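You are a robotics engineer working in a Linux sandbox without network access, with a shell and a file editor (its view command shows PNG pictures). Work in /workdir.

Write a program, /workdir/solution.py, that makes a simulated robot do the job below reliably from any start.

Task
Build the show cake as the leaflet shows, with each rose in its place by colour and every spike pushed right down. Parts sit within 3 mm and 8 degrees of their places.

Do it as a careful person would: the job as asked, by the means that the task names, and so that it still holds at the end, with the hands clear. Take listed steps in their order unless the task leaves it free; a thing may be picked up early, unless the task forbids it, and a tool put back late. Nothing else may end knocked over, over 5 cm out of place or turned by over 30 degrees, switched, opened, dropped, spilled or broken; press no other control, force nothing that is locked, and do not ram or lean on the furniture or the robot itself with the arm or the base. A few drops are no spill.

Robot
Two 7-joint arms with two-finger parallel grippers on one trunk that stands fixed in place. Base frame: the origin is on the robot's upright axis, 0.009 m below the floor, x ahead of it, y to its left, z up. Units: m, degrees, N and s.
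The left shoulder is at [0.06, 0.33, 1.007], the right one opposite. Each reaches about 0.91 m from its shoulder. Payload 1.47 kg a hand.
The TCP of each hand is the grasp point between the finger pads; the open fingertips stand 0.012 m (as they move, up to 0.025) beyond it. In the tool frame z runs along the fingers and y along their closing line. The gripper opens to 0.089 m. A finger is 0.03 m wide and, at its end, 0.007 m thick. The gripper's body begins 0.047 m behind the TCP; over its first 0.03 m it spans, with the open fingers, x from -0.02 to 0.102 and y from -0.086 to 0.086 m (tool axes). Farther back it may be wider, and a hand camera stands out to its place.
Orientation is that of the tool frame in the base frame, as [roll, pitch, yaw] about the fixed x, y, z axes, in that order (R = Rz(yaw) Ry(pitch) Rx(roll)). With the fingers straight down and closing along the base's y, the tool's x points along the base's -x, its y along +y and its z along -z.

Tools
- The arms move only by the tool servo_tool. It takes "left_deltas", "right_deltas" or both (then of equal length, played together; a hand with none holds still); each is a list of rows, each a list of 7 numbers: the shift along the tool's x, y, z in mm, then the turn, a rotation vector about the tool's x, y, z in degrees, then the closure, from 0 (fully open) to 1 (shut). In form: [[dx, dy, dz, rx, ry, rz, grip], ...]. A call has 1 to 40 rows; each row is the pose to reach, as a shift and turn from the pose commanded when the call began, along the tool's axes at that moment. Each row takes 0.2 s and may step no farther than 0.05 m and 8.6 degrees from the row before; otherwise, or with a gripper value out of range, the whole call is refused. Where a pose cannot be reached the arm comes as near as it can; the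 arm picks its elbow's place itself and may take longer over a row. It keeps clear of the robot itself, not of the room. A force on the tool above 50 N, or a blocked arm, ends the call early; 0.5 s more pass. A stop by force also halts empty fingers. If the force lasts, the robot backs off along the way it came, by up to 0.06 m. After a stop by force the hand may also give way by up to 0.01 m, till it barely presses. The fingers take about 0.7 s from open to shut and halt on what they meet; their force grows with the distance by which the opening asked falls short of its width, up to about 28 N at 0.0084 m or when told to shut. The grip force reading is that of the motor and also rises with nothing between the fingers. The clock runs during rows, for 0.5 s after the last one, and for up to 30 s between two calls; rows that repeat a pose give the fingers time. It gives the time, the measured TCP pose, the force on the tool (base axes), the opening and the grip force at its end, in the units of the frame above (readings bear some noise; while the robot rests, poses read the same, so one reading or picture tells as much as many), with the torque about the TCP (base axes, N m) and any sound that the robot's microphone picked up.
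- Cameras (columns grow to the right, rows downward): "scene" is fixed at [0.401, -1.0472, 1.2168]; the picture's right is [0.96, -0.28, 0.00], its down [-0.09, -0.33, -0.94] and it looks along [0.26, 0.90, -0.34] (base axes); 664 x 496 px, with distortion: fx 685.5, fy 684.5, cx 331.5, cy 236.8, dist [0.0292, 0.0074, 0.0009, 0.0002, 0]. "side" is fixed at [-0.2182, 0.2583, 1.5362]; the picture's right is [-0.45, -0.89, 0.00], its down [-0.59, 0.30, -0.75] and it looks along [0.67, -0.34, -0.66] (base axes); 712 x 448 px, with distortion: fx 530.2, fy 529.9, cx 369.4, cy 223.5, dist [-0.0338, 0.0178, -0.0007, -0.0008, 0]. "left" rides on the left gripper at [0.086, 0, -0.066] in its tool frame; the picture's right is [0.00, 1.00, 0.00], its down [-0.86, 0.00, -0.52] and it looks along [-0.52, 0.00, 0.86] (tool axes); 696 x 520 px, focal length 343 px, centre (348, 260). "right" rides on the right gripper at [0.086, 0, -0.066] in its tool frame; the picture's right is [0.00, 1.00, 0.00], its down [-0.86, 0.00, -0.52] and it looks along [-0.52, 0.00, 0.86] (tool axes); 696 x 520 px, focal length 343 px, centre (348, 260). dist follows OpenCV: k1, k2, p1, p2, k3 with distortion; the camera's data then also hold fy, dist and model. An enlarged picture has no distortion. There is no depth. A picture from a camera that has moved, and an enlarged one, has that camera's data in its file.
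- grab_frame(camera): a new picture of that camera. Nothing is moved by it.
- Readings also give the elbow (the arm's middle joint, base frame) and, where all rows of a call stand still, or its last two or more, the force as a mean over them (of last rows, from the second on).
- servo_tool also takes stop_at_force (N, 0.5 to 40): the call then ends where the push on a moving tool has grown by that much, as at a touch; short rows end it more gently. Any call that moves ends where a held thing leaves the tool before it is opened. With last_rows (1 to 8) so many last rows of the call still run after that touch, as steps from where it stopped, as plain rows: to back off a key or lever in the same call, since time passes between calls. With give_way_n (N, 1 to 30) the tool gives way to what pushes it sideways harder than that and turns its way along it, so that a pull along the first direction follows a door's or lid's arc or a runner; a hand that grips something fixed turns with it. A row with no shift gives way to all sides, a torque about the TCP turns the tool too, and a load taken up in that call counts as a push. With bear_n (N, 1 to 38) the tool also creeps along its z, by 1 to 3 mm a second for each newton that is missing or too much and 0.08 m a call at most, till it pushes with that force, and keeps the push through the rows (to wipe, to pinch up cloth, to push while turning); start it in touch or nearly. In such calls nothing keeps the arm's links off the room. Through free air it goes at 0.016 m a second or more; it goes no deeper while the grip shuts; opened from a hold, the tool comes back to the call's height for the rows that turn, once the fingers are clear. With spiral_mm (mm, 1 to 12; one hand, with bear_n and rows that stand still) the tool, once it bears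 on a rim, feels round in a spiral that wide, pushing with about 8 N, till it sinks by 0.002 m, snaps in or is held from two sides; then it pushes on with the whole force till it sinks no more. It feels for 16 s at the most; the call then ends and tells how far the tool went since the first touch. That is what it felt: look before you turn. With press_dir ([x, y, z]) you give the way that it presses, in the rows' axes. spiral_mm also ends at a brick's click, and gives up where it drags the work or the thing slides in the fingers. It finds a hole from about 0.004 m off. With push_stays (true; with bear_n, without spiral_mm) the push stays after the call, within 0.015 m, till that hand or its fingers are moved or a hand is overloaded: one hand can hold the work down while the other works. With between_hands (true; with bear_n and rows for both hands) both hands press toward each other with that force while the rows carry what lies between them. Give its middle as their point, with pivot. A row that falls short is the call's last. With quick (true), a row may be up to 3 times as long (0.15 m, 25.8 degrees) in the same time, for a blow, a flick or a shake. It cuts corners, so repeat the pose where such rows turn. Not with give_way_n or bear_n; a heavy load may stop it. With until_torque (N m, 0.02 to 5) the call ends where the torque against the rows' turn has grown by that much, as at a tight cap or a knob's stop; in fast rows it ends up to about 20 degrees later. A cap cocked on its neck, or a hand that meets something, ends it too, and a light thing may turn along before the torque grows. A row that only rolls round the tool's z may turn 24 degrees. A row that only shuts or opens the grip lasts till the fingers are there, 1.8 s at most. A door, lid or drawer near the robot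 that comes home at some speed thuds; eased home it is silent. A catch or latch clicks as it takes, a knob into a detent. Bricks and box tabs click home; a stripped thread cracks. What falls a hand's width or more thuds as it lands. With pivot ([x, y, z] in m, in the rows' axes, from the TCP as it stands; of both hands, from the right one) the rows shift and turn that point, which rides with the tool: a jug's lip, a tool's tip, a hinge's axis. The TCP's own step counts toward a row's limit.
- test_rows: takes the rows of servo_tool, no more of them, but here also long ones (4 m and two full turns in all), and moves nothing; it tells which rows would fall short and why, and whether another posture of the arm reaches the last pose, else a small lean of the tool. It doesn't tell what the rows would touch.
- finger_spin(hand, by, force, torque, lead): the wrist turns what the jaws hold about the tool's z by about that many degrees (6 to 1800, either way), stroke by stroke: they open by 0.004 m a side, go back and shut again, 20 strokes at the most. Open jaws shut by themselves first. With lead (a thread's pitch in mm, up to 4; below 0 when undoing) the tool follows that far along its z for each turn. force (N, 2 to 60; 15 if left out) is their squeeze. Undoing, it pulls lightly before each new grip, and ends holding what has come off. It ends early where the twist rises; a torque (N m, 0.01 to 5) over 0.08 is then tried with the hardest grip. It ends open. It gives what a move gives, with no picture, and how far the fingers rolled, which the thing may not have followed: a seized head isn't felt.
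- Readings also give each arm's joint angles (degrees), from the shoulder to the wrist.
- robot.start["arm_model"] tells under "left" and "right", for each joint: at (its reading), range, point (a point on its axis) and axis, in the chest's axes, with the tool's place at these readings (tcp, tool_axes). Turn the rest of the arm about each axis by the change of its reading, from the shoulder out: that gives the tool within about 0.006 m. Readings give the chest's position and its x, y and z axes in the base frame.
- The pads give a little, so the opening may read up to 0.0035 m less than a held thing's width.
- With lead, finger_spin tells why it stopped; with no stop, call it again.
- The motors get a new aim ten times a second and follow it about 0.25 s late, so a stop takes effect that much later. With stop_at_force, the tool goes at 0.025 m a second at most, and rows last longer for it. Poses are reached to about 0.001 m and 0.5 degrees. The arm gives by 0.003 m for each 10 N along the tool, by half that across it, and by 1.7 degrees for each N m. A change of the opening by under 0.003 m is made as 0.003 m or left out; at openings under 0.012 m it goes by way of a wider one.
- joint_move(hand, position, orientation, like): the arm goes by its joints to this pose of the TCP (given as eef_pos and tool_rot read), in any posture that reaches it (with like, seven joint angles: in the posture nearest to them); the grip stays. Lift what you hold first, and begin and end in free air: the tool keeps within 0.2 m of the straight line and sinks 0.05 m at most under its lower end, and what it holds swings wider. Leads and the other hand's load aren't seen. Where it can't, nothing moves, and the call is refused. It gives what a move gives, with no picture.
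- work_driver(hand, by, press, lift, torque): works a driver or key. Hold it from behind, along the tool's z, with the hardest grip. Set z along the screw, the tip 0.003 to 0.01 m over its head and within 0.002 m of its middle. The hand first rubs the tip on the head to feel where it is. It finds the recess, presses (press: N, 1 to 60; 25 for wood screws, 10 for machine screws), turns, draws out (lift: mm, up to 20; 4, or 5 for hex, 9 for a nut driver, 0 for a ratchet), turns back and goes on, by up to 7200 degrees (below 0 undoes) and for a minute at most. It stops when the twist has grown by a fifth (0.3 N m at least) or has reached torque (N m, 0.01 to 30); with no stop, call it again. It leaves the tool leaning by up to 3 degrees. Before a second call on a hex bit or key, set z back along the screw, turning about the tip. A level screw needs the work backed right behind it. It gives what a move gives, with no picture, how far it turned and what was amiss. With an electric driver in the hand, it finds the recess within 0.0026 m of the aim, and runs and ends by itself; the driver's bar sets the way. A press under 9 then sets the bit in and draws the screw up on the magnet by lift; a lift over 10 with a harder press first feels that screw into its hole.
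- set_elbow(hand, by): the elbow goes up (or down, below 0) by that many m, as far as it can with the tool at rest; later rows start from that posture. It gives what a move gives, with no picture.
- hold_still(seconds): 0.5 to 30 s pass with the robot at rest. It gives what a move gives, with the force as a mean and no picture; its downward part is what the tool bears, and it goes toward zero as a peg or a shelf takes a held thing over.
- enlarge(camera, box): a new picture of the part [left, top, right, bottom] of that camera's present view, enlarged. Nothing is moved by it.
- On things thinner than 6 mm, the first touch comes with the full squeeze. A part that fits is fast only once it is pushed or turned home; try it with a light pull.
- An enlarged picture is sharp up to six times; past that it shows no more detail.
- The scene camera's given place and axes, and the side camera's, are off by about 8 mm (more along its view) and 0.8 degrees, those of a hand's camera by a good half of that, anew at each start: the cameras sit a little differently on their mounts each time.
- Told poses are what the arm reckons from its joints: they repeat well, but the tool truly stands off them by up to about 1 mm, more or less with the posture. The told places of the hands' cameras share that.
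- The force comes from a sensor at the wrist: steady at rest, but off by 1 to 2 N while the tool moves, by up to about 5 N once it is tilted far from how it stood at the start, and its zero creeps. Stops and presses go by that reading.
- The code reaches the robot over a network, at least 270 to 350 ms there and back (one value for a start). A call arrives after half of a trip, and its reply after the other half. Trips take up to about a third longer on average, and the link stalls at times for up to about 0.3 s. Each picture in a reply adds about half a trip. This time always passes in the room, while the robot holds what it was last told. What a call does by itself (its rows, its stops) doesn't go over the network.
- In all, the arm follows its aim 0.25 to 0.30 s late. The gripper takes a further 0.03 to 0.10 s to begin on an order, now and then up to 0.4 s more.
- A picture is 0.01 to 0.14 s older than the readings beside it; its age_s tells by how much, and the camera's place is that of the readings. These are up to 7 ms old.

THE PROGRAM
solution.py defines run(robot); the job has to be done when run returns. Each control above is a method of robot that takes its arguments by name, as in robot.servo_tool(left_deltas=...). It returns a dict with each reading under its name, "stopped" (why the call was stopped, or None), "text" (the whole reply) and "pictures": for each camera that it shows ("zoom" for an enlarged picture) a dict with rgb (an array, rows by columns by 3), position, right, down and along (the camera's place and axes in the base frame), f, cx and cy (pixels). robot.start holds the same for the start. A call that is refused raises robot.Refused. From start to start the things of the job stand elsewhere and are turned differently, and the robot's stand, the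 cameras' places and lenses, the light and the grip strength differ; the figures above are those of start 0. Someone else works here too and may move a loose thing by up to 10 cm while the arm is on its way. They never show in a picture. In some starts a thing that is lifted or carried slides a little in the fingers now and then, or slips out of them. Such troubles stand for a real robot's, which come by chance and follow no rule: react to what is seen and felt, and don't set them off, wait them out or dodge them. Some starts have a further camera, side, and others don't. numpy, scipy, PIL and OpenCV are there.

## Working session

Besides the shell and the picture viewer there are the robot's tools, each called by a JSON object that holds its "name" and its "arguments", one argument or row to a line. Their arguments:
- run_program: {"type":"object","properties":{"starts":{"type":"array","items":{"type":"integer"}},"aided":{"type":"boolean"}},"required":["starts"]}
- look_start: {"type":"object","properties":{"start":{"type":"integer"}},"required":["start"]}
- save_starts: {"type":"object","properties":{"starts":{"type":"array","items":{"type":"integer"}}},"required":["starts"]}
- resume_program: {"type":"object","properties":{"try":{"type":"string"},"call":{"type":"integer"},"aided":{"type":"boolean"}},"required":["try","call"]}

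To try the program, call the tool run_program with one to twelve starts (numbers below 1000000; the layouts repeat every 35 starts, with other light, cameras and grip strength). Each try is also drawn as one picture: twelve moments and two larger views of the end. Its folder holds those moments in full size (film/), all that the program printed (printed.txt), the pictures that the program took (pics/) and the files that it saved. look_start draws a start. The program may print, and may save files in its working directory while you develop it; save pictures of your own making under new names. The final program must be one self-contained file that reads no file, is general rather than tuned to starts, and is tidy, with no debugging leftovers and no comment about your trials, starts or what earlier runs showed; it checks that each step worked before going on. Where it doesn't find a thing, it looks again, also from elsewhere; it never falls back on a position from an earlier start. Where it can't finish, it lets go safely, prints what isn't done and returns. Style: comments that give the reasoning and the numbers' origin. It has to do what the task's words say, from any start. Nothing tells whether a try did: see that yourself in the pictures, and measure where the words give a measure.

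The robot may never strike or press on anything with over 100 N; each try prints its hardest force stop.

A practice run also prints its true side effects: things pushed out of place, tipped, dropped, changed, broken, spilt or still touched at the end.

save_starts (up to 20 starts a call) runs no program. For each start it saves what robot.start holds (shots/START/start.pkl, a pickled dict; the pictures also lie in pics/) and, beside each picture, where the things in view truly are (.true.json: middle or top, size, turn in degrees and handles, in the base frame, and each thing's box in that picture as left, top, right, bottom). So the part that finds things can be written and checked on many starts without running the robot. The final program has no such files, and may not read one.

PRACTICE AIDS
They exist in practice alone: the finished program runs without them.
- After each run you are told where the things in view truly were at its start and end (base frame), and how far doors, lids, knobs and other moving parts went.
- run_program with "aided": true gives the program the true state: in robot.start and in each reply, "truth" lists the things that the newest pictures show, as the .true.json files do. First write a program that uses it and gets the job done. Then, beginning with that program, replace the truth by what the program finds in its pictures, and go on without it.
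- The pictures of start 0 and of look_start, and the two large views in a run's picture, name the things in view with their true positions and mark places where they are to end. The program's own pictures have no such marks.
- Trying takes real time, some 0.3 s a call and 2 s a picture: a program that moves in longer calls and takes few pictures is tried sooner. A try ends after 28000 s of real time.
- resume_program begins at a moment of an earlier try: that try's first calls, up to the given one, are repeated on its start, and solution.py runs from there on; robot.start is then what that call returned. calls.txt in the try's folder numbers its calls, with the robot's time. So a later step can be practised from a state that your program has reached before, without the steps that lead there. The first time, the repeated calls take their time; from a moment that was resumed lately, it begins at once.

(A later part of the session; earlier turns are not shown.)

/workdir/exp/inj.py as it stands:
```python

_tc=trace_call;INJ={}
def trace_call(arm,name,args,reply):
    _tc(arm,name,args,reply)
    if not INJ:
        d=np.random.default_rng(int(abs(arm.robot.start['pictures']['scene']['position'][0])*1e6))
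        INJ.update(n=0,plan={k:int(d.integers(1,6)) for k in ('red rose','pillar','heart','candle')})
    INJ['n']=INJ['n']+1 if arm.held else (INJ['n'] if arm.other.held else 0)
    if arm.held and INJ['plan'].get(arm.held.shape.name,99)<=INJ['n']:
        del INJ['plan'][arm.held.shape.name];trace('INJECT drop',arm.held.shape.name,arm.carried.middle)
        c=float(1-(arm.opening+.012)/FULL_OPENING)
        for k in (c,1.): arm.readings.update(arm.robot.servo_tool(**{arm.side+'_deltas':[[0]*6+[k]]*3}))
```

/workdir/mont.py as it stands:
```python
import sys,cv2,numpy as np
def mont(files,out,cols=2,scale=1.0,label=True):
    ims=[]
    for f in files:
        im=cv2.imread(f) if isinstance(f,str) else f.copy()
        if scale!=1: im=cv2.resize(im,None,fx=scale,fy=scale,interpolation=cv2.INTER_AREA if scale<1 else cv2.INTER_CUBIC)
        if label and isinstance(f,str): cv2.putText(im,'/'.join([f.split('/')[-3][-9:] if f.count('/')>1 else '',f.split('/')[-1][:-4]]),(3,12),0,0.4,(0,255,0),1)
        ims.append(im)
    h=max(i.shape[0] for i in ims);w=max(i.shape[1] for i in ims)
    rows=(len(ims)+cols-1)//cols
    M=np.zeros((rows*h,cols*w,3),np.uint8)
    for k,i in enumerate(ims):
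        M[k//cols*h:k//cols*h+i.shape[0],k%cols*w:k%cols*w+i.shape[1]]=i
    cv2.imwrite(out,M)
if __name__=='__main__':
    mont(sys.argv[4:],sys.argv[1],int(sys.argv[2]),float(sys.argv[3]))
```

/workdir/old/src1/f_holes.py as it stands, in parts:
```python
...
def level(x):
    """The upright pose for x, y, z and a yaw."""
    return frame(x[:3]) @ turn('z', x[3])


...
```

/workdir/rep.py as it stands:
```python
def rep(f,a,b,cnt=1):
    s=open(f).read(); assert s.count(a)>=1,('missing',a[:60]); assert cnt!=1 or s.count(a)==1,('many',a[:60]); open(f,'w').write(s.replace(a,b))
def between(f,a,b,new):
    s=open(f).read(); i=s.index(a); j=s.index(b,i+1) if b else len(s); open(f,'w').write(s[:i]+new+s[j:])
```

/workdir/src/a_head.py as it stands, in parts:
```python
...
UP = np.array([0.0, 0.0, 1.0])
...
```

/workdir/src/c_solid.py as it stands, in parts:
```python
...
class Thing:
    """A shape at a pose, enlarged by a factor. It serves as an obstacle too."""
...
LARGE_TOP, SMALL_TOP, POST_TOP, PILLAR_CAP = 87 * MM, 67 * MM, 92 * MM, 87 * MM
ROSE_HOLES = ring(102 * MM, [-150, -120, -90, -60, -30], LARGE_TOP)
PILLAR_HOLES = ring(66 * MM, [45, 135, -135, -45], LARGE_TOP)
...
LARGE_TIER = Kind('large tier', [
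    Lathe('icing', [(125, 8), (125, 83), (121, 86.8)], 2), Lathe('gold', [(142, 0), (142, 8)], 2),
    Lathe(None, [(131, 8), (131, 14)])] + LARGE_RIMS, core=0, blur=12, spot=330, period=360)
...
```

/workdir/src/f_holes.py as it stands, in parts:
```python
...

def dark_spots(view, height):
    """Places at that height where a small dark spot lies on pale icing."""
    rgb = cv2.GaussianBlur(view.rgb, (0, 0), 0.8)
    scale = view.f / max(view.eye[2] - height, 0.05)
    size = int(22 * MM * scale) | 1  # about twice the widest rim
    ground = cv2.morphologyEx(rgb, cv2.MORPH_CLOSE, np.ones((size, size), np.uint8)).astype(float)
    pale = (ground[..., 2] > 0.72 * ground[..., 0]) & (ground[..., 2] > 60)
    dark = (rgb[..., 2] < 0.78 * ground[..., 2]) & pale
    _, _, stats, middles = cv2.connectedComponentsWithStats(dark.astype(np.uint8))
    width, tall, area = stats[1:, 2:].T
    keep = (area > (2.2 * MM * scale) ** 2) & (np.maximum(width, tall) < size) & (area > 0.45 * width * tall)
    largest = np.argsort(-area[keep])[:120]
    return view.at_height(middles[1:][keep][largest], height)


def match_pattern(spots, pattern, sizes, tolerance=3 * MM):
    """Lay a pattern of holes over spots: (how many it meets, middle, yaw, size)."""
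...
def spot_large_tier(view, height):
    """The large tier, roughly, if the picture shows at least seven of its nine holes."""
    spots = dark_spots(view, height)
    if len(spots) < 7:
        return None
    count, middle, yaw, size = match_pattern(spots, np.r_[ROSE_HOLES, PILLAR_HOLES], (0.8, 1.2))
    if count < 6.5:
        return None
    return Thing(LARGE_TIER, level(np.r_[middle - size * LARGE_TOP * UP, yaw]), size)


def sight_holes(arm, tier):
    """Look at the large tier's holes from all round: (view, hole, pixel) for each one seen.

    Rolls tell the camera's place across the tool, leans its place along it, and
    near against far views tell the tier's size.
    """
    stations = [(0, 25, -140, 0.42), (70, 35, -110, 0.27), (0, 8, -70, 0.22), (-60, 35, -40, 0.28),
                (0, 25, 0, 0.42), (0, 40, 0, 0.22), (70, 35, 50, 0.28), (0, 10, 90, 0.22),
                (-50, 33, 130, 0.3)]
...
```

{"name": "run_program", "arguments": {
  "starts": [70,71,72,75,77,80],
  "aided": true
}}

```text
start 70: the program ran to its end; ended at 715 s after 410 calls; force stops 0; side effects: none; picture: runs/018_start70/film.png
truly, at the start (base frame, m): large cake tier middle [0.553, 0.007, 0.783], turned -75.0 degrees; cake pillar middle [0.596, 0.357, 0.794], turned -48.0 degrees; cake pillar middle [0.63, 0.319, 0.794], turned -48.0 degrees; cake pillar middle [0.664, 0.281, 0.794], turned -48.0 degrees; cake pillar middle [0.697, 0.244, 0.794], turned -48.0 degrees; pink rose middle [0.588, -0.33, 0.773], turned -73.0 degrees; red rose middle [0.476, -0.255, 0.759], turned 54.0 degrees; yellow rose middle [0.561, -0.404, 0.759], turned 25.0 degrees; red rose middle [0.697, -0.424, 0.759], turned -135.0 degrees; pink rose middle [0.633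, -0.284, 0.773], turned -153.0 degrees; small cake tier middle [0.414, 0.264, 0.785], turned -137.0 degrees; cake candle middle [0.674, -0.224, 0.796], turned -73.0 degrees; cake candle middle [0.689, -0.273, 0.796], turned -73.0 degrees; cake candle middle [0.704, -0.321, 0.796], turned -73.0 degrees; cake candle middle [0.718, -0.369, 0.796], turned -73.0 degrees; heart topper middle [0.563, 0.395, 0.789], turned -48.0 degrees
truly, at the end (base frame, m): large cake tier middle [0.553, 0.007, 0.783], turned -75.0 degrees; cake pillar middle [0.596, 0.357, 0.794], turned -48.0 degrees; cake pillar middle [0.63, 0.319, 0.794], turned -48.0 degrees; cake pillar middle [0.664, 0.281, 0.794], turned -48.0 degrees; cake pillar middle [0.697, 0.244, 0.794], turned -48.0 degrees; pink rose middle [0.588, -0.33, 0.773], turned -73.0 degrees; red rose middle [0.476, -0.255, 0.759], turned 54.0 degrees; yellow rose middle [0.561, -0.404, 0.759], turned 25.0 degrees; red rose middle [0.697, -0.424, 0.759], turned -135.0 degrees; pink rose middle [0.633, -0.284, 0.773], turned -153.0 degrees; small cake tier middle [0.414, 0.264, 0.785], turned -137.0 degrees; cake candle middle [0.674, -0.224, 0.796], turned -73.0 degrees; cake candle middle [0.689, -0.273, 0.796], turned -73.0 degrees; cake candle middle [0.704, -0.321, 0.796], turned -73.0 degrees; cake candle middle [0.718, -0.369, 0.796], turned -73.0 degrees; heart topper middle [0.563, 0.395, 0.789], turned -48.0 degrees
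Setback: the left camera does not see the large tier well enough.
Setback: the left camera does not see the large tier well enough.
Setback: the left camera does not see the large tier well enough.
Setback: the left camera does not see the large tier well enough.
Setback: the left camera does not see the large tier well enough.
Setback: the left camera does not see the large tier well enough.
Setback: the left camera does not see the large tier well enough.
Setback: the left camera does not see the large tier well enough.
Setback: the left camera does not see the large tier well enough.
Setback: the left camera does not see the large tier well enough.
Setback: the left camera does not see the large tier well enough.
Not done: rose 1 (pink rose), rose 2 (red rose), rose 3 (yellow rose), rose 4 (red rose), rose 5 (pink rose), pillar 1, pillar 2, pillar 3, pillar 4, the small tier, the heart, candle 1, candle 2, candle 3, candle 4

start 71: the program ran to its end; ended at 3303 s after 1600 calls; force stops 0; side effects: none; picture: runs/018_start71/film.png
truly, at the start (base frame, m): large cake tier middle [0.567, 0.112, 0.777], turned -87.0 degrees; cake pillar middle [0.539, 0.476, 0.788], turned -57.0 degrees; cake pillar middle [0.564, 0.437, 0.788], turned -57.0 degrees; cake pillar middle [0.59, 0.397, 0.788], turned -57.0 degrees; cake pillar middle [0.615, 0.358, 0.788], turned -57.0 degrees; pink rose middle [0.591, -0.165, 0.768], turned -82.0 degrees; red rose middle [0.457, -0.136, 0.756], turned -164.0 degrees; yellow rose middle [0.536, -0.317, 0.756], turned 77.0 degrees; red rose middle [0.647, -0.185, 0.768], turned 128.0 degrees; pink rose middle [0.639, -0.13, 0.768], turned -162.0 degrees; small cake tier middle [0.401, 0.42, 0.78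], turned 96.0 degrees; cake candle middle [0.685, -0.081, 0.79], turned -82.0 degrees; cake candle middle [0.692, -0.128, 0.79], turned -82.0 degrees; cake candle middle [0.698, -0.174, 0.79], turned -82.0 degrees; cake candle middle [0.704, -0.22, 0.79], turned -82.0 degrees; heart topper middle [0.514, 0.515, 0.783], turned -57.0 degrees
truly, at the end (base frame, m): large cake tier middle [0.567, 0.111, 0.777], turned -87.0 degrees; cake pillar middle [0.526, 0.065, 0.839], turned -143.0 degrees; cake pillar middle [0.52, 0.153, 0.839], turned -117.0 degrees; cake pillar middle [0.61, 0.158, 0.839], turned -89.0 degrees; cake pillar middle [0.615, 0.07, 0.839], turned -102.0 degrees; pink rose middle [0.524, 0.027, 0.818], turned -51.0 degrees; red rose middle [0.483, 0.154, 0.818], turned -107.0 degrees; yellow rose middle [0.473, 0.106, 0.818], turned 158.0 degrees; red rose middle [0.488, 0.06, 0.818], turned 179.0 degrees; pink rose middle [0.516, 0.191, 0.818], turned -172.0 degrees; small cake tier middle [0.557, 0.111, 0.895], turned 3.0 degrees; cake candle middle [0.477, -0.187, 0.743], turned 107.0 degrees; cake candle middle [0.446, 0.401, 0.743], turned 131.0 degrees; cake candle middle [0.377, 0.457, 0.743], turned 169.0 degrees; cake candle middle [0.497, 0.322, 0.742], turned -91.0 degrees; heart topper middle [0.521, 0.109, 0.942], turned -110.0 degrees
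Setback: the red rose has left the right hand.
Setback: the pillar has left the left hand.
Setback: the heart has left the left hand.
Setback: the cake is not where it was seen.
Setback: the cake is not where it was seen.
Setback: the cake is not where it was seen.
Setback: the cake is not where it was seen.
Setback: the cake is not where it was seen.
Setback: the cake is not where it was seen.
Setback: the cake is not where it was seen.
Setback: the cake is not where it was seen.
Setback: the cake is not where it was seen.
Setback: the cake is not where it was seen.
Setback: the cake is not where it was seen.
Not done: candle 1, candle 2, candle 3, candle 4

start 72: the program ran to its end; ended at 1739 s after 853 calls; force stops 0; side effects: none; picture: runs/018_start72/film.png
truly, at the start (base frame, m): large cake tier middle [0.582, -0.184, 0.777], turned -88.0 degrees; cake pillar middle [0.665, 0.189, 0.788], turned -70.0 degrees; cake pillar middle [0.682, 0.143, 0.788], turned -70.0 degrees; cake pillar middle [0.698, 0.098, 0.788], turned -70.0 degrees; cake pillar middle [0.714, 0.053, 0.788], turned -70.0 degrees; pink rose middle [0.387, -0.495, 0.767], turned -75.0 degrees; red rose middle [0.317, -0.43, 0.745], turned 161.0 degrees; yellow rose middle [0.402, -0.551, 0.767], turned 65.0 degrees; red rose middle [0.645, -0.473, 0.745], turned 38.0 degrees; pink rose middle [0.432, -0.453, 0.767], turned -155.0 degrees; small cake tier middle [0.5, 0.159, 0.779], turned 81.0 degrees; cake candle middle [0.474, -0.397, 0.789], turned -75.0 degrees; cake candle middle [0.486, -0.444, 0.789], turned -75.0 degrees; cake candle middle [0.498, -0.491, 0.789], turned -75.0 degrees; cake candle middle [0.51, -0.537, 0.789], turned -75.0 degrees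; heart topper middle [0.649, 0.234, 0.783], turned -70.0 degrees
truly, at the end (base frame, m): large cake tier middle [0.582, -0.184, 0.777], turned -88.0 degrees; cake pillar middle [0.538, -0.23, 0.84], turned 126.0 degrees; cake pillar middle [0.626, -0.137, 0.84], turned -91.0 degrees; cake pillar middle [0.535, -0.14, 0.84], turned -153.0 degrees; cake pillar middle [0.628, -0.227, 0.84], turned -86.0 degrees; pink rose middle [0.53, -0.1, 0.819], turned -72.0 degrees; red rose middle [0.498, -0.236, 0.819], turned -63.0 degrees; yellow rose middle [0.483, -0.187, 0.819], turned 69.0 degrees; red rose middle [0.495, -0.137, 0.819], turned -24.0 degrees; pink rose middle [0.535, -0.271, 0.819], turned -114.0 degrees; small cake tier middle [0.582, -0.183, 0.921], turned 92.0 degrees; cake candle middle [0.616, -0.182, 0.963], turned -85.0 degrees; cake candle middle [0.583, -0.218, 0.965], turned -155.0 degrees; cake candle middle [0.581, -0.148, 0.964], turned 7.0 degrees; cake candle middle [0.547, -0.184, 0.964], turned -55.0 degrees; heart topper middle [0.582, -0.183, 0.982], turned -87.0 degrees
Setback: the red rose has left the right hand.
Setback: the pillar has left the right hand.
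Setback: the small tier stands askew.
Setback: the heart has left the left hand.
Setback: the candle has left the right hand.
The cake is built.

start 75: the program ran to its end; ended at 2645 s after 1260 calls; force stops 0; side effects: none; picture: runs/018_start75/film.png
truly, at the start (base frame, m): large cake tier middle [0.523, 0.005, 0.78], turned -94.0 degrees; cake pillar middle [0.715, 0.359, 0.792], turned -85.0 degrees; cake pillar middle [0.72, 0.307, 0.792], turned -85.0 degrees; cake pillar middle [0.725, 0.254, 0.792], turned -85.0 degrees; cake pillar middle [0.73, 0.202, 0.792], turned -85.0 degrees; pink rose middle [0.346, -0.287, 0.756], turned -116.0 degrees; red rose middle [0.392, -0.173, 0.756], turned -102.0 degrees; yellow rose middle [0.49, -0.451, 0.756], turned 155.0 degrees; red rose middle [0.573, -0.365, 0.77], turned 139.0 degrees; pink rose middle [0.552, -0.305, 0.77], turned -151.0 degrees; small cake tier middle [0.509, 0.315, 0.783], turned 116.0 degrees; cake candle middle [0.592, -0.241, 0.794], turned -71.0 degrees; cake candle middle [0.61, -0.29, 0.794], turned -71.0 degrees; cake candle middle [0.627, -0.34, 0.794], turned -71.0 degrees; cake candle middle [0.645, -0.39, 0.794], turned -71.0 degrees; heart topper middle [0.71, 0.412, 0.787], turned -85.0 degrees
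truly, at the end (base frame, m): large cake tier middle [0.523, 0.005, 0.78], turned -94.0 degrees; cake pillar middle [0.47, -0.041, 0.849], turned -88.0 degrees; cake pillar middle [0.477, 0.058, 0.849], turned -139.0 degrees; cake pillar middle [0.575, 0.05, 0.849], turned -62.0 degrees; cake pillar middle [0.569, -0.047, 0.849], turned -118.0 degrees; pink rose middle [0.475, 0.102, 0.827], turned -130.0 degrees; red rose middle [0.426, -0.043, 0.827], turned -30.0 degrees; yellow rose middle [0.415, 0.012, 0.827], turned -89.0 degrees; red rose middle [0.433, 0.065, 0.827], turned -124.0 degrees; pink rose middle [0.463, -0.085, 0.827], turned -95.0 degrees; small cake tier middle [0.523, 0.005, 0.938], turned 86.0 degrees; cake candle middle [0.56, 0.003, 0.984], turned -65.0 degrees; cake candle middle [0.766, -0.095, 0.741], turned 79.0 degrees; cake candle middle [0.521, -0.032, 0.984], turned -154.0 degrees; cake candle middle [0.525, 0.042, 0.985], turned -155.0 degrees; heart topper middle [0.522, 0.004, 1.004], turned -94.0 degrees
Setback: the red rose has left the left hand.
Setback: the pillar has left the left hand.
Setback: the heart has left the left hand.
Setback: the heart is not where it was seen.
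Setback: no hand can take the part for the heart.
Setback: the candle has left the right hand.
Setback: the candle is not where it was seen.
Setback: the part for candle 4 is nowhere to be seen.
Setback: the candle is not where it was seen.
Setback: the part for candle 4 is nowhere to be seen.
Setback: the candle is not where it was seen.
Setback: the part for candle 4 is nowhere to be seen.
Setback: no hand can take the part for candle 4.
Setback: the part for candle 4 is nowhere to be seen.
Setback: the part for candle 4 is nowhere to be seen.
Setback: the candle is not where it was seen.
Setback: the part for candle 4 is nowhere to be seen.
Setback: the part for candle 4 is nowhere to be seen.
Not done: candle 4

start 77: the program ran to its end; ended at 1639 s after 819 calls; force stops 0; side effects: none; picture: runs/018_start77/film.png
truly, at the start (base frame, m): large cake tier middle [0.483, -0.139, 0.763], turned -105.0 degrees; cake pillar middle [0.736, 0.168, 0.774], turned -91.0 degrees; cake pillar middle [0.735, 0.118, 0.774], turned -91.0 degrees; cake pillar middle [0.734, 0.069, 0.774], turned -91.0 degrees; cake pillar middle [0.733, 0.02, 0.774], turned -91.0 degrees; pink rose middle [0.506, -0.439, 0.753], turned -90.0 degrees; red rose middle [0.506, -0.38, 0.753], turned -20.0 degrees; yellow rose middle [0.328, -0.537, 0.74], turned 13.0 degrees; red rose middle [0.499, -0.589, 0.74], turned -103.0 degrees; pink rose middle [0.561, -0.41, 0.753], turned -170.0 degrees; small cake tier middle [0.561, 0.146, 0.765], turned 51.0 degrees; cake candle middle [0.616, -0.365, 0.776], turned -90.0 degrees; cake candle middle [0.616, -0.415, 0.776], turned -90.0 degrees; cake candle middle [0.616, -0.464, 0.776], turned -90.0 degrees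; cake candle middle [0.616, -0.513, 0.776], turned -90.0 degrees; heart topper middle [0.737, 0.217, 0.769], turned -91.0 degrees
truly, at the end (base frame, m): large cake tier middle [0.483, -0.139, 0.763], turned -105.0 degrees; cake pillar middle [0.451, -0.082, 0.827], turned -166.0 degrees; cake pillar middle [0.427, -0.171, 0.827], turned -129.0 degrees; cake pillar middle [0.54, -0.106, 0.827], turned -128.0 degrees; cake pillar middle [0.516, -0.195, 0.827], turned -109.0 degrees; pink rose middle [0.412, -0.21, 0.806], turned -38.0 degrees; red rose middle [0.386, -0.165, 0.806], turned -15.0 degrees; yellow rose middle [0.386, -0.113, 0.806], turned 150.0 degrees; red rose middle [0.412, -0.068, 0.806], turned 180.0 degrees; pink rose middle [0.458, -0.042, 0.806], turned -163.0 degrees; small cake tier middle [0.483, -0.138, 0.91], turned -15.0 degrees; cake candle middle [0.517, -0.147, 0.953], turned -111.0 degrees; cake candle middle [0.474, -0.172, 0.953], turned -5.0 degrees; cake candle middle [0.492, -0.104, 0.953], turned -5.0 degrees; cake candle middle [0.449, -0.128, 0.953], turned 106.0 degrees; heart topper middle [0.483, -0.138, 0.972], turned -104.0 degrees
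Setback: the red rose has left the right hand.
Setback: the pillar has left the left hand.
Setback: the heart has left the left hand.
Setback: the candle has left the right hand.
The cake is built.

start 80: the program ran to its end; ended at 1757 s after 848 calls; force stops 0; side effects: none; picture: runs/018_start80/film.png
truly, at the start (base frame, m): large cake tier middle [0.549, 0.027, 0.765], turned -91.0 degrees; cake pillar middle [0.723, 0.367, 0.776], turned -85.0 degrees; cake pillar middle [0.728, 0.319, 0.776], turned -85.0 degrees; cake pillar middle [0.732, 0.27, 0.776], turned -85.0 degrees; cake pillar middle [0.737, 0.221, 0.776], turned -85.0 degrees; pink rose middle [0.536, -0.249, 0.755], turned -94.0 degrees; red rose middle [0.54, -0.19, 0.755], turned -24.0 degrees; yellow rose middle [0.461, -0.373, 0.742], turned 62.0 degrees; red rose middle [0.608, -0.414, 0.742], turned -113.0 degrees; pink rose middle [0.593, -0.224, 0.755], turned -174.0 degrees; small cake tier middle [0.534, 0.287, 0.767], turned 1.0 degrees; cake candle middle [0.651, -0.184, 0.777], turned -94.0 degrees; cake candle middle [0.648, -0.233, 0.777], turned -94.0 degrees; cake candle middle [0.644, -0.282, 0.777], turned -94.0 degrees; cake candle middle [0.641, -0.331, 0.777], turned -94.0 degrees; heart topper middle [0.719, 0.416, 0.771], turned -85.0 degrees
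truly, at the end (base frame, m): large cake tier middle [0.549, 0.027, 0.765], turned -91.0 degrees; cake pillar middle [0.503, -0.017, 0.829], turned -166.0 degrees; cake pillar middle [0.597, 0.072, 0.829], turned -105.0 degrees; cake pillar middle [0.505, 0.074, 0.829], turned -66.0 degrees; cake pillar middle [0.595, -0.019, 0.829], turned -93.0 degrees; pink rose middle [0.501, 0.115, 0.808], turned -27.0 degrees; red rose middle [0.461, -0.021, 0.808], turned 32.0 degrees; yellow rose middle [0.449, 0.03, 0.808], turned 82.0 degrees; red rose middle [0.463, 0.079, 0.808], turned -92.0 degrees; pink rose middle [0.497, -0.058, 0.808], turned -167.0 degrees; small cake tier middle [0.55, 0.028, 0.911], turned -1.0 degrees; cake candle middle [0.551, 0.063, 0.955], turned 14.0 degrees; cake candle middle [0.585, 0.027, 0.954], turned -124.0 degrees; cake candle middle [0.55, -0.007, 0.954], turned -19.0 degrees; cake candle middle [0.515, 0.029, 0.954], turned -116.0 degrees; heart topper middle [0.55, 0.028, 0.973], turned -93.0 degrees
Setback: the red rose has left the right hand.
Setback: the pillar has left the left hand.
Setback: the heart has left the left hand.
Setback: the candle has left the right hand.
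The cake is built.
```

```bash
cd /workdir; ls runs/018_start70/pics | head -30 | tr '\n' ' '; ls runs/018_start70/pics/*zoom*.png | sed -n '10,18p' > o1.txt; python3 mont.py v/a.jpg 5 0.36 $(cat o1.txt) $(ls runs/018_start70/pics/*zoom*.png | head -1); grep -v "^      #\|spot\|^found\|^state\|slid\|anchor\|leaflet" runs/018_start71/log.txt | awk '/plan the small tier/{f=1} f{print}' | cut -c1-130 | head -40
```

```text
000_left.json 000_left.png 000_right.json 000_right.png 000_scene.json 000_scene.png 000_side.json 000_side.png 004_right.json 004_right.png 006_zoom.json 006_zoom.png 007_right.json 007_right.png 010_zoom.json 010_zoom.png 012_zoom.json 012_zoom.png 014_zoom.json 014_zoom.png 017_zoom.json 017_zoom.png 020_zoom.json 020_zoom.png 022_zoom.json 022_zoom.png 025_zoom.json 025_zoom.png 029_zoom.json 029_zoom.png plan the small tier left [0.402 0.421 0.781] tilt0 cost 0.10 beta0 lean0 open 28.02
last @433 small tier l:0.69/429 [-1.6 0.4 0.0]
held @451 small tier l:0.58/346 r:0.51/319 r:0.60/353 r:0.60/308 r:0.68/352 [-0.2 1.0 -1.0] 0.48 0.25
   depth 9.19 of 9.41 [0.7 -0.1] [0.0 -0.5 -1.2]
check @462 small tier l:0.75/418 r:0.59/425 [1.1 1.0 0.0] 0.88 -0.87
inspect @468 heart l:0.82/164 l:0.80/138 [-0.1 -1.3 2.0] 3.07 0.36
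plan the heart left [0.513 0.514 0.784] tilt0 cost 0.00 beta0 lean0 open 14.74
last @472 heart l:0.94/137 [-0.6 -0.5 -0.0]
INJECT drop heart [0.512 0.514 0.826]
SETBACK the heart has left the left hand
cake 0.64
inspect @515 heart l:0.90/159 l:0.76/148 [-10.4 4.1 4.5] 29.04 0.21
plan the heart left [0.512 0.515 0.784] tilt0 cost 0.00 beta0 lean0 open 14.74
last @519 heart l:0.94/138 [-0.0 -0.2 -0.0]
held @529 heart l:0.85/98 r:0.88/104 [1.3 0.8 2.7] 0.57 -0.21
   depth 19.49 of 20.63 [-0.2 1.0] [0.2 -0.6 2.4]
check @552 heart r:0.78/130 r:0.64/173 r:0.47/119 r:0.49/115 r:0.87/142 [0.2 -0.8 -0.6] 2.15 -0.63
inspect @561 candle r:0.89/122 r:0.87/127 [-0.0 -0.2 -1.9] 1.01 0.52
plan candle 2 left [0.685 -0.082 0.790] tilt0 cost 0.41 beta12 lean12 open 18.67
last @567 candle l:0.79/94 [-0.1 0.2 -0.0]
INJECT drop candle [0.601 0.114 0.986]
held @578 candle l:0.82/62 r:0.80/116 [1.1 -0.6 -13.7] 0.92 -0.00
lost @585 candle l:0.07/285
gone? 0.37 580.57
lost @588 candle r:0.06/202
gone? 0.36 923.99
lost @594 candle r:0.09/291
cake 0.57
cake moved? [0.0 -0.0 0.0 -0.0] 0.58
lost @621 candle l:0.07/288
gone? 0.40 582.56
lost @624 candle r:0.06/206
gone? 0.36 919.34
lost @630 candle r:0.10/287
SETBACK the cake is not where it was seen
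cake 0.40
cake moved? [0.0 -0.0 0.0 0.1] 0.40
inspect @680 candle r:0.88/127 r:0.89/105 [0.4 0.5 -2.0] 2.47 0.37
plan candle 2 left [0.692 -0.127 0.790] tilt0 cost 0.51 beta23 lean23 open 18.67
last @685 candle l:0.77/84 [-0.1 -0.3 0.0]
```

View /workdir/v/a.jpg

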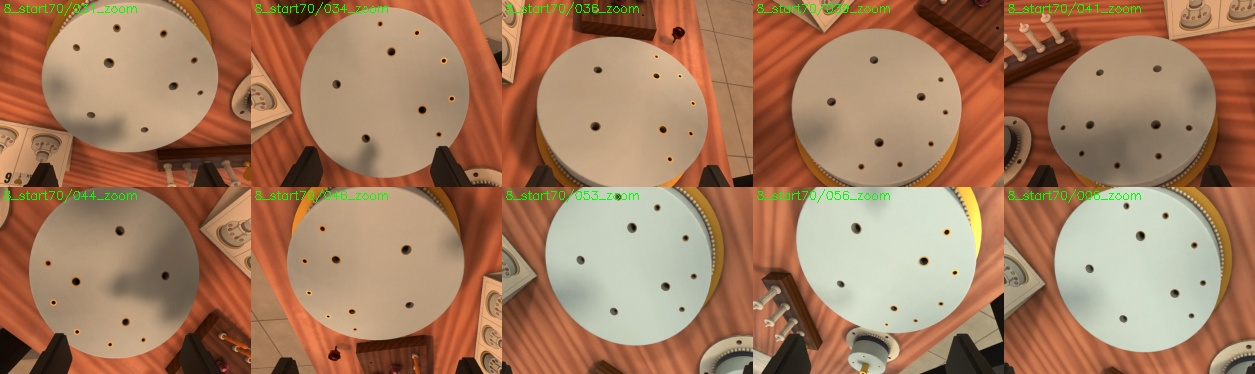

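```bash
cd /workdir && grep -n "INJECT drop candle" -B5 -A16 runs/018_start71/log.txt | grep -v "anchor\|slid" | cut -c1-170; grep -n "^57[5-9]\|^58[0-9]\|^59[0-4]" runs/018_start71/calls.txt | cut -c1-100 | head -3; python3 mont.py v/a.jpg 4 0.45 runs/018_start71/o578_held{0,1}.jpg runs/018_start71/o585_lost0.jpg runs/018_start71/o588_lost0.jpg
```

```text
689-      #571 t1133/896 l servo [0.683 -0.081 0.864] lean11 w8.0 [0.5 -0.3 -0.2] 
690-      #572 t1135/897 l joint [0.607 -0.030 1.095] lean11 w8.0 [0.0 -0.3 -0.1] 
691-      #573 t1136/898 l joint [0.598 0.114 1.095] lean11 w8.0 [0.1 -0.2 0.0] 
692-      #574 t1141/901 l servo [0.598 0.113 1.034] lean11 w8.0 [0.2 -0.6 0.3] 
693-      #575 t1142/903 l servo [0.598 0.114 1.018] lean11 w8.0 [0.1 -0.4 0.3] 
694:INJECT drop candle [0.601 0.114 0.986]
696-      #577 t1149/925 r joint [0.578 -0.036 1.093] lean44 w88.7 [0.1 -0.4 -0.4] 
699-held @578 candle l:0.82/62 r:0.80/116 [1.1 -0.6 -13.7] 0.92 -0.00
700-      #579 t1152/938 l servo [0.598 0.113 1.034] lean12 w7.6 [-0.3 -0.2 -1.6] 
701-      #580 t1154/944 r joint [0.436 -0.550 1.151] lean9 w88.7 [0.5 0.1 0.2] 
702-      #581 t1157/950 l joint [0.598 0.113 1.107] lean12 w7.6 [0.1 -0.2 0.1] 
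703-      #582 t1158/952 l joint [0.597 0.114 1.107] lean12 w7.6 [0.4 -0.3 0.2] 
704-      #583 t1162/955 l servo [0.597 0.114 1.048] lean12 w7.6 [0.200 -0.500 0.700] 
705-      #584 t1163/957 l servo [0.597 0.114 1.032] lean12 w7.6 [0.4 -0.5 0.3] 
707-lost @585 candle l:0.07/285
708-gone? 0.37 580.57
709-      #587 t1168/962 r joint [0.511 -0.008 1.092] lean44 w88.7 [0.5 -0.8 -0.2] 
575:575 1128.6 s servo_tool
576:576 1131.1 s servo_tool
577:577 1133.4 s servo_tool
```

View /workdir/v/a.jpg

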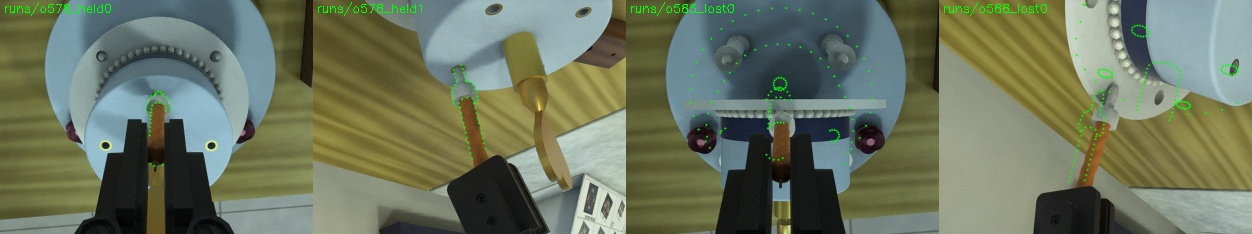

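```bash
cd /workdir
cat > e1.py <<'E'
from rep import *
f='src/f_holes.py'
rep(f,"def dark_spots(view, height):","def dark_spots(view, height, blueness):")
rep(f,"lies on pale icing.","lies on icing with that much blue to its red.")
rep(f,"(ground[..., 2] > 0.72 * ground[..., 0]) & (ground[..., 2] > 60)","(ground[..., 2] > blueness * ground[..., 0]) & (ground[..., 2] > 80 * blueness)")
between(f,"    spots = dark_spots(view, height)\n","def sight_holes",'''    for blueness in (0.72, 0.56, 0.4):  # in a camera with a warm cast, the pale blue icing looks beige
        dark = dark_spots(view, height, blueness)
        count, middle, yaw, size = match_pattern(dark, np.r_[ROSE_HOLES, PILLAR_HOLES], (0.8, 1.2))
        if count > 6.5:
            return Thing(LARGE_TIER, level(np.r_[middle - size * LARGE_TOP * UP, yaw]), size)
    return None


''')
E
python3 e1.py; for f in runs/01[567]*/log.txt; do grep -B1 -A1 "depth [1-5]\.[0-9]* of" $f | grep -v "^--" | sed 's/STOP.*//; s/t[0-9]*\/[0-9]*//; s/servo \[[^]]*\]//' | tr -s ' ' | paste - - - | sed "s|^|$(echo $f | cut -d/ -f2)|"; done | cut -c1-190
```

```text
015_start12 #618 r lean0 w8.4 [-1.2 -1.3 -2.1] 	 depth 3.97 of 16.72 [-0.1 0.5] [-1.2 -1.3 -2.1]	 #619 r lean0 w8.4 [-0.7 -1.3 -2.7] 
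015_start12 #634 r lean0 w8.4 [-1.7 -1.0 -0.4] 	 depth 2.57 of 16.72 [0.1 0.8] [-1.7 -1.0 -0.4]	 #635 r lean0 w8.4 [-1.4 -1.2 -0.5] 
015_start12 #646 r lean0 w8.4 [-1.3 -1.4 -0.1] 	 depth 2.67 of 16.72 [-0.0 -0.4] [-1.3 -1.4 -0.1]	 #647 r lean0 w8.4 [-1.4 -1.2 -0.8] 
015_start12 #650 r lean0 w8.4 [-1.3 -1.2 -1.5] 	 depth 3.57 of 16.72 [0.1 -0.1] [-1.3 -1.2 -1.5]	 #651 r lean0 w8.4 [-1.0 -1.3 -2.4] 
015_start12 #654 r lean0 w8.4 [-1.1 -1.1 -1.9] 	 depth 3.57 of 16.72 [0.4 0.5] [-1.1 -1.1 -1.9]	 #655 r lean0 w8.4 [-0.9 -1.0 -2.2] 
015_start12 #658 r lean0 w8.4 [-1.7 -0.7 -1.4] 	 depth 2.77 of 16.72 [0.2 0.4] [-1.7 -0.7 -1.4]	 #659 r lean0 w8.4 [-1.1 -1.3 -2.2] 
015_start15 #505 r lean0 w8.4 [-0.1 -0.1 -1.7] 	 depth 4.40 of 17.11 [0.2 0.2] [-0.1 -0.1 -1.7]	 #506 r lean0 w8.4 [0.6 -0.5 0.0] 
015_start38 #499 r lean0 w8.8 [-0.5 0.2 -2.3] 	 depth 4.39 of 17.44 [-0.1 -0.6] [-0.5 0.2 -2.3]	 #500 r lean0 w8.8 [-0.6 0.2 -2.4] 
015_start38 #514 r lean0 w8.8 [-0.4 -0.1 -2.2] 	 depth 4.60 of 17.44 [0.1 -0.3] [-0.4 -0.1 -2.2]	 #515 r lean0 w8.8 [-0.1 0.1 -0.6] 
015_start39 #512 r lean1 w8.3 [-1.0 0.2 -0.7] 	 depth 4.06 of 16.47 [0.0 -0.4] [-1.0 0.2 -0.7]	 #513 r lean2 w8.3 [-0.8 0.6 -1.3] 
015_start41 #550 r lean0 w8.5 [-0.1 0.0 0.8] 	 depth 2.81 of 16.48 [-0.2 0.1] [-0.1 0.0 0.8]	 #551 r lean0 w8.5 [0.0 0.5 -0.3] 
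015_start42 #478 r lean0 w8.4 [-0.3 0.2 -1.0] 	 depth 3.33 of 16.25 [0.1 -0.2] [-0.3 0.2 -1.0]	 #479 r lean0 w8.4 [-0.2 0.9 -1.7] 
015_start9 #554 r lean0 w8.8 [0.0 -1.0 -0.5] 	 depth 3.56 of 12.21 [-0.4 -0.7] [0.0 -1.0 -0.5]	 #555 r lean0 w8.8 [0.3 -1.3 -2.0] 
015_start9 #572 r lean0 w8.8 [0.1 -0.7 0.1] 	 depth 2.68 of 12.21 [-0.5 0.3] [0.1 -0.7 0.1]	 #573 r lean0 w8.8 [0.2 -0.9 -0.4] 
016_start37 #503 r lean0 w7.9 [-0.5 -0.3 -0.8] 	 depth 3.30 of 15.95 [0.4 -0.7] [-0.5 -0.3 -0.8]	 #504 r lean0 w7.9 [-0.4 -0.1 -0.9] 
016_start40 #462 r lean0 w8.8 [-0.7 0.3 -1.4] 	 depth 3.74 of 17.37 [0.1 0.1] [-0.7 0.3 -1.4]	 #463 r lean0 w8.8 [-0.8 0.5 -1.9] 
016_start43 #890 r lean0 w8.0 [-0.3 0.2 -0.4] 	 depth 2.77 of 16.15 [-0.1 0.0] [-0.3 0.2 -0.4]	 #891 r lean0 w8.0 [0.1 0.2 -0.7] 
017_start46 #525 r lean1 w8.1 [-0.3 0.1 -1.3] 	 depth 3.61 of 16.13 [0.3 -0.2] [-0.3 0.1 -1.3]	 #526 r lean0 w8.1 [-0.2 0.4 -1.8] 
017_start46 #536 r lean0 w8.1 [-0.1 -0.1 -0.9] 	 depth 3.15 of 16.13 [0.5 -0.7] [-0.1 -0.1 -0.9]	 #537 r lean0 w8.1 [-0.4 0.0 -2.1] 
017_start50 #945 r lean0 w8.7 [0.1 -0.4 0.5] 	 depth 3.14 of 17.01 [0.2 0.4] [0.1 -0.4 0.5]	 #946 r lean0 w8.7 [-0.4 -1.0 0.0] 
017_start50 #961 r lean0 w8.7 [-0.1 -0.6 0.2] 	 depth 3.65 of 17.01 [-0.5 -0.1] [-0.1 -0.6 0.2]	 #962 r lean0 w8.7 [0.1 -0.4 -1.8] 
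017_start50 #965 r lean0 w8.7 [-0.4 -0.5 -0.2] 	 depth 3.65 of 17.01 [-0.5 0.4] [-0.4 -0.5 -0.2]	 #966 r lean0 w8.7 [0.1 -0.5 -1.9] 
017_start50 #969 r lean0 w8.7 [-0.5 -0.6 -1.5] 	 depth 2.95 of 17.01 [-0.1 0.5] [-0.5 -0.6 -1.5]	 #970 r lean0 w8.7 [-0.1 -0.5 -1.9] 
017_start73 #604 r lean0 w8.9 [0.6 0.6 -1.6] 	 depth 3.96 of 17.43 [-0.1 -0.1] [0.6 0.6 -1.6]	 #605 r lean0 w8.9 [0.2 0.7 0.3] 
017_start73 #618 r lean1 w8.9 [0.4 0.8 -1.3] 	 depth 4.07 of 17.43 [-0.6 0.3] [0.4 0.8 -1.3]	 #619 r lean0 w8.9 [0.1 1.1 0.2] 
017_start74 #624 r lean0 w8.3 [0.2 -1.2 -0.7] 	 depth 4.25 of 16.41 [0.2 0.4] [0.2 -1.2 -0.7]	 #625 r lean0 w8.3 [0.5 -1.6 -1.1] 
017_start76 #120 r lean3 w29.6 [-0.1 -0.1 -0.1] 	 depth 1.13 of 21.02 [0.2 -0.3] [-0.1 -0.1 -0.1]	 #121 r lean3 w29.6 [0.1 -0.2 0.0] 
```

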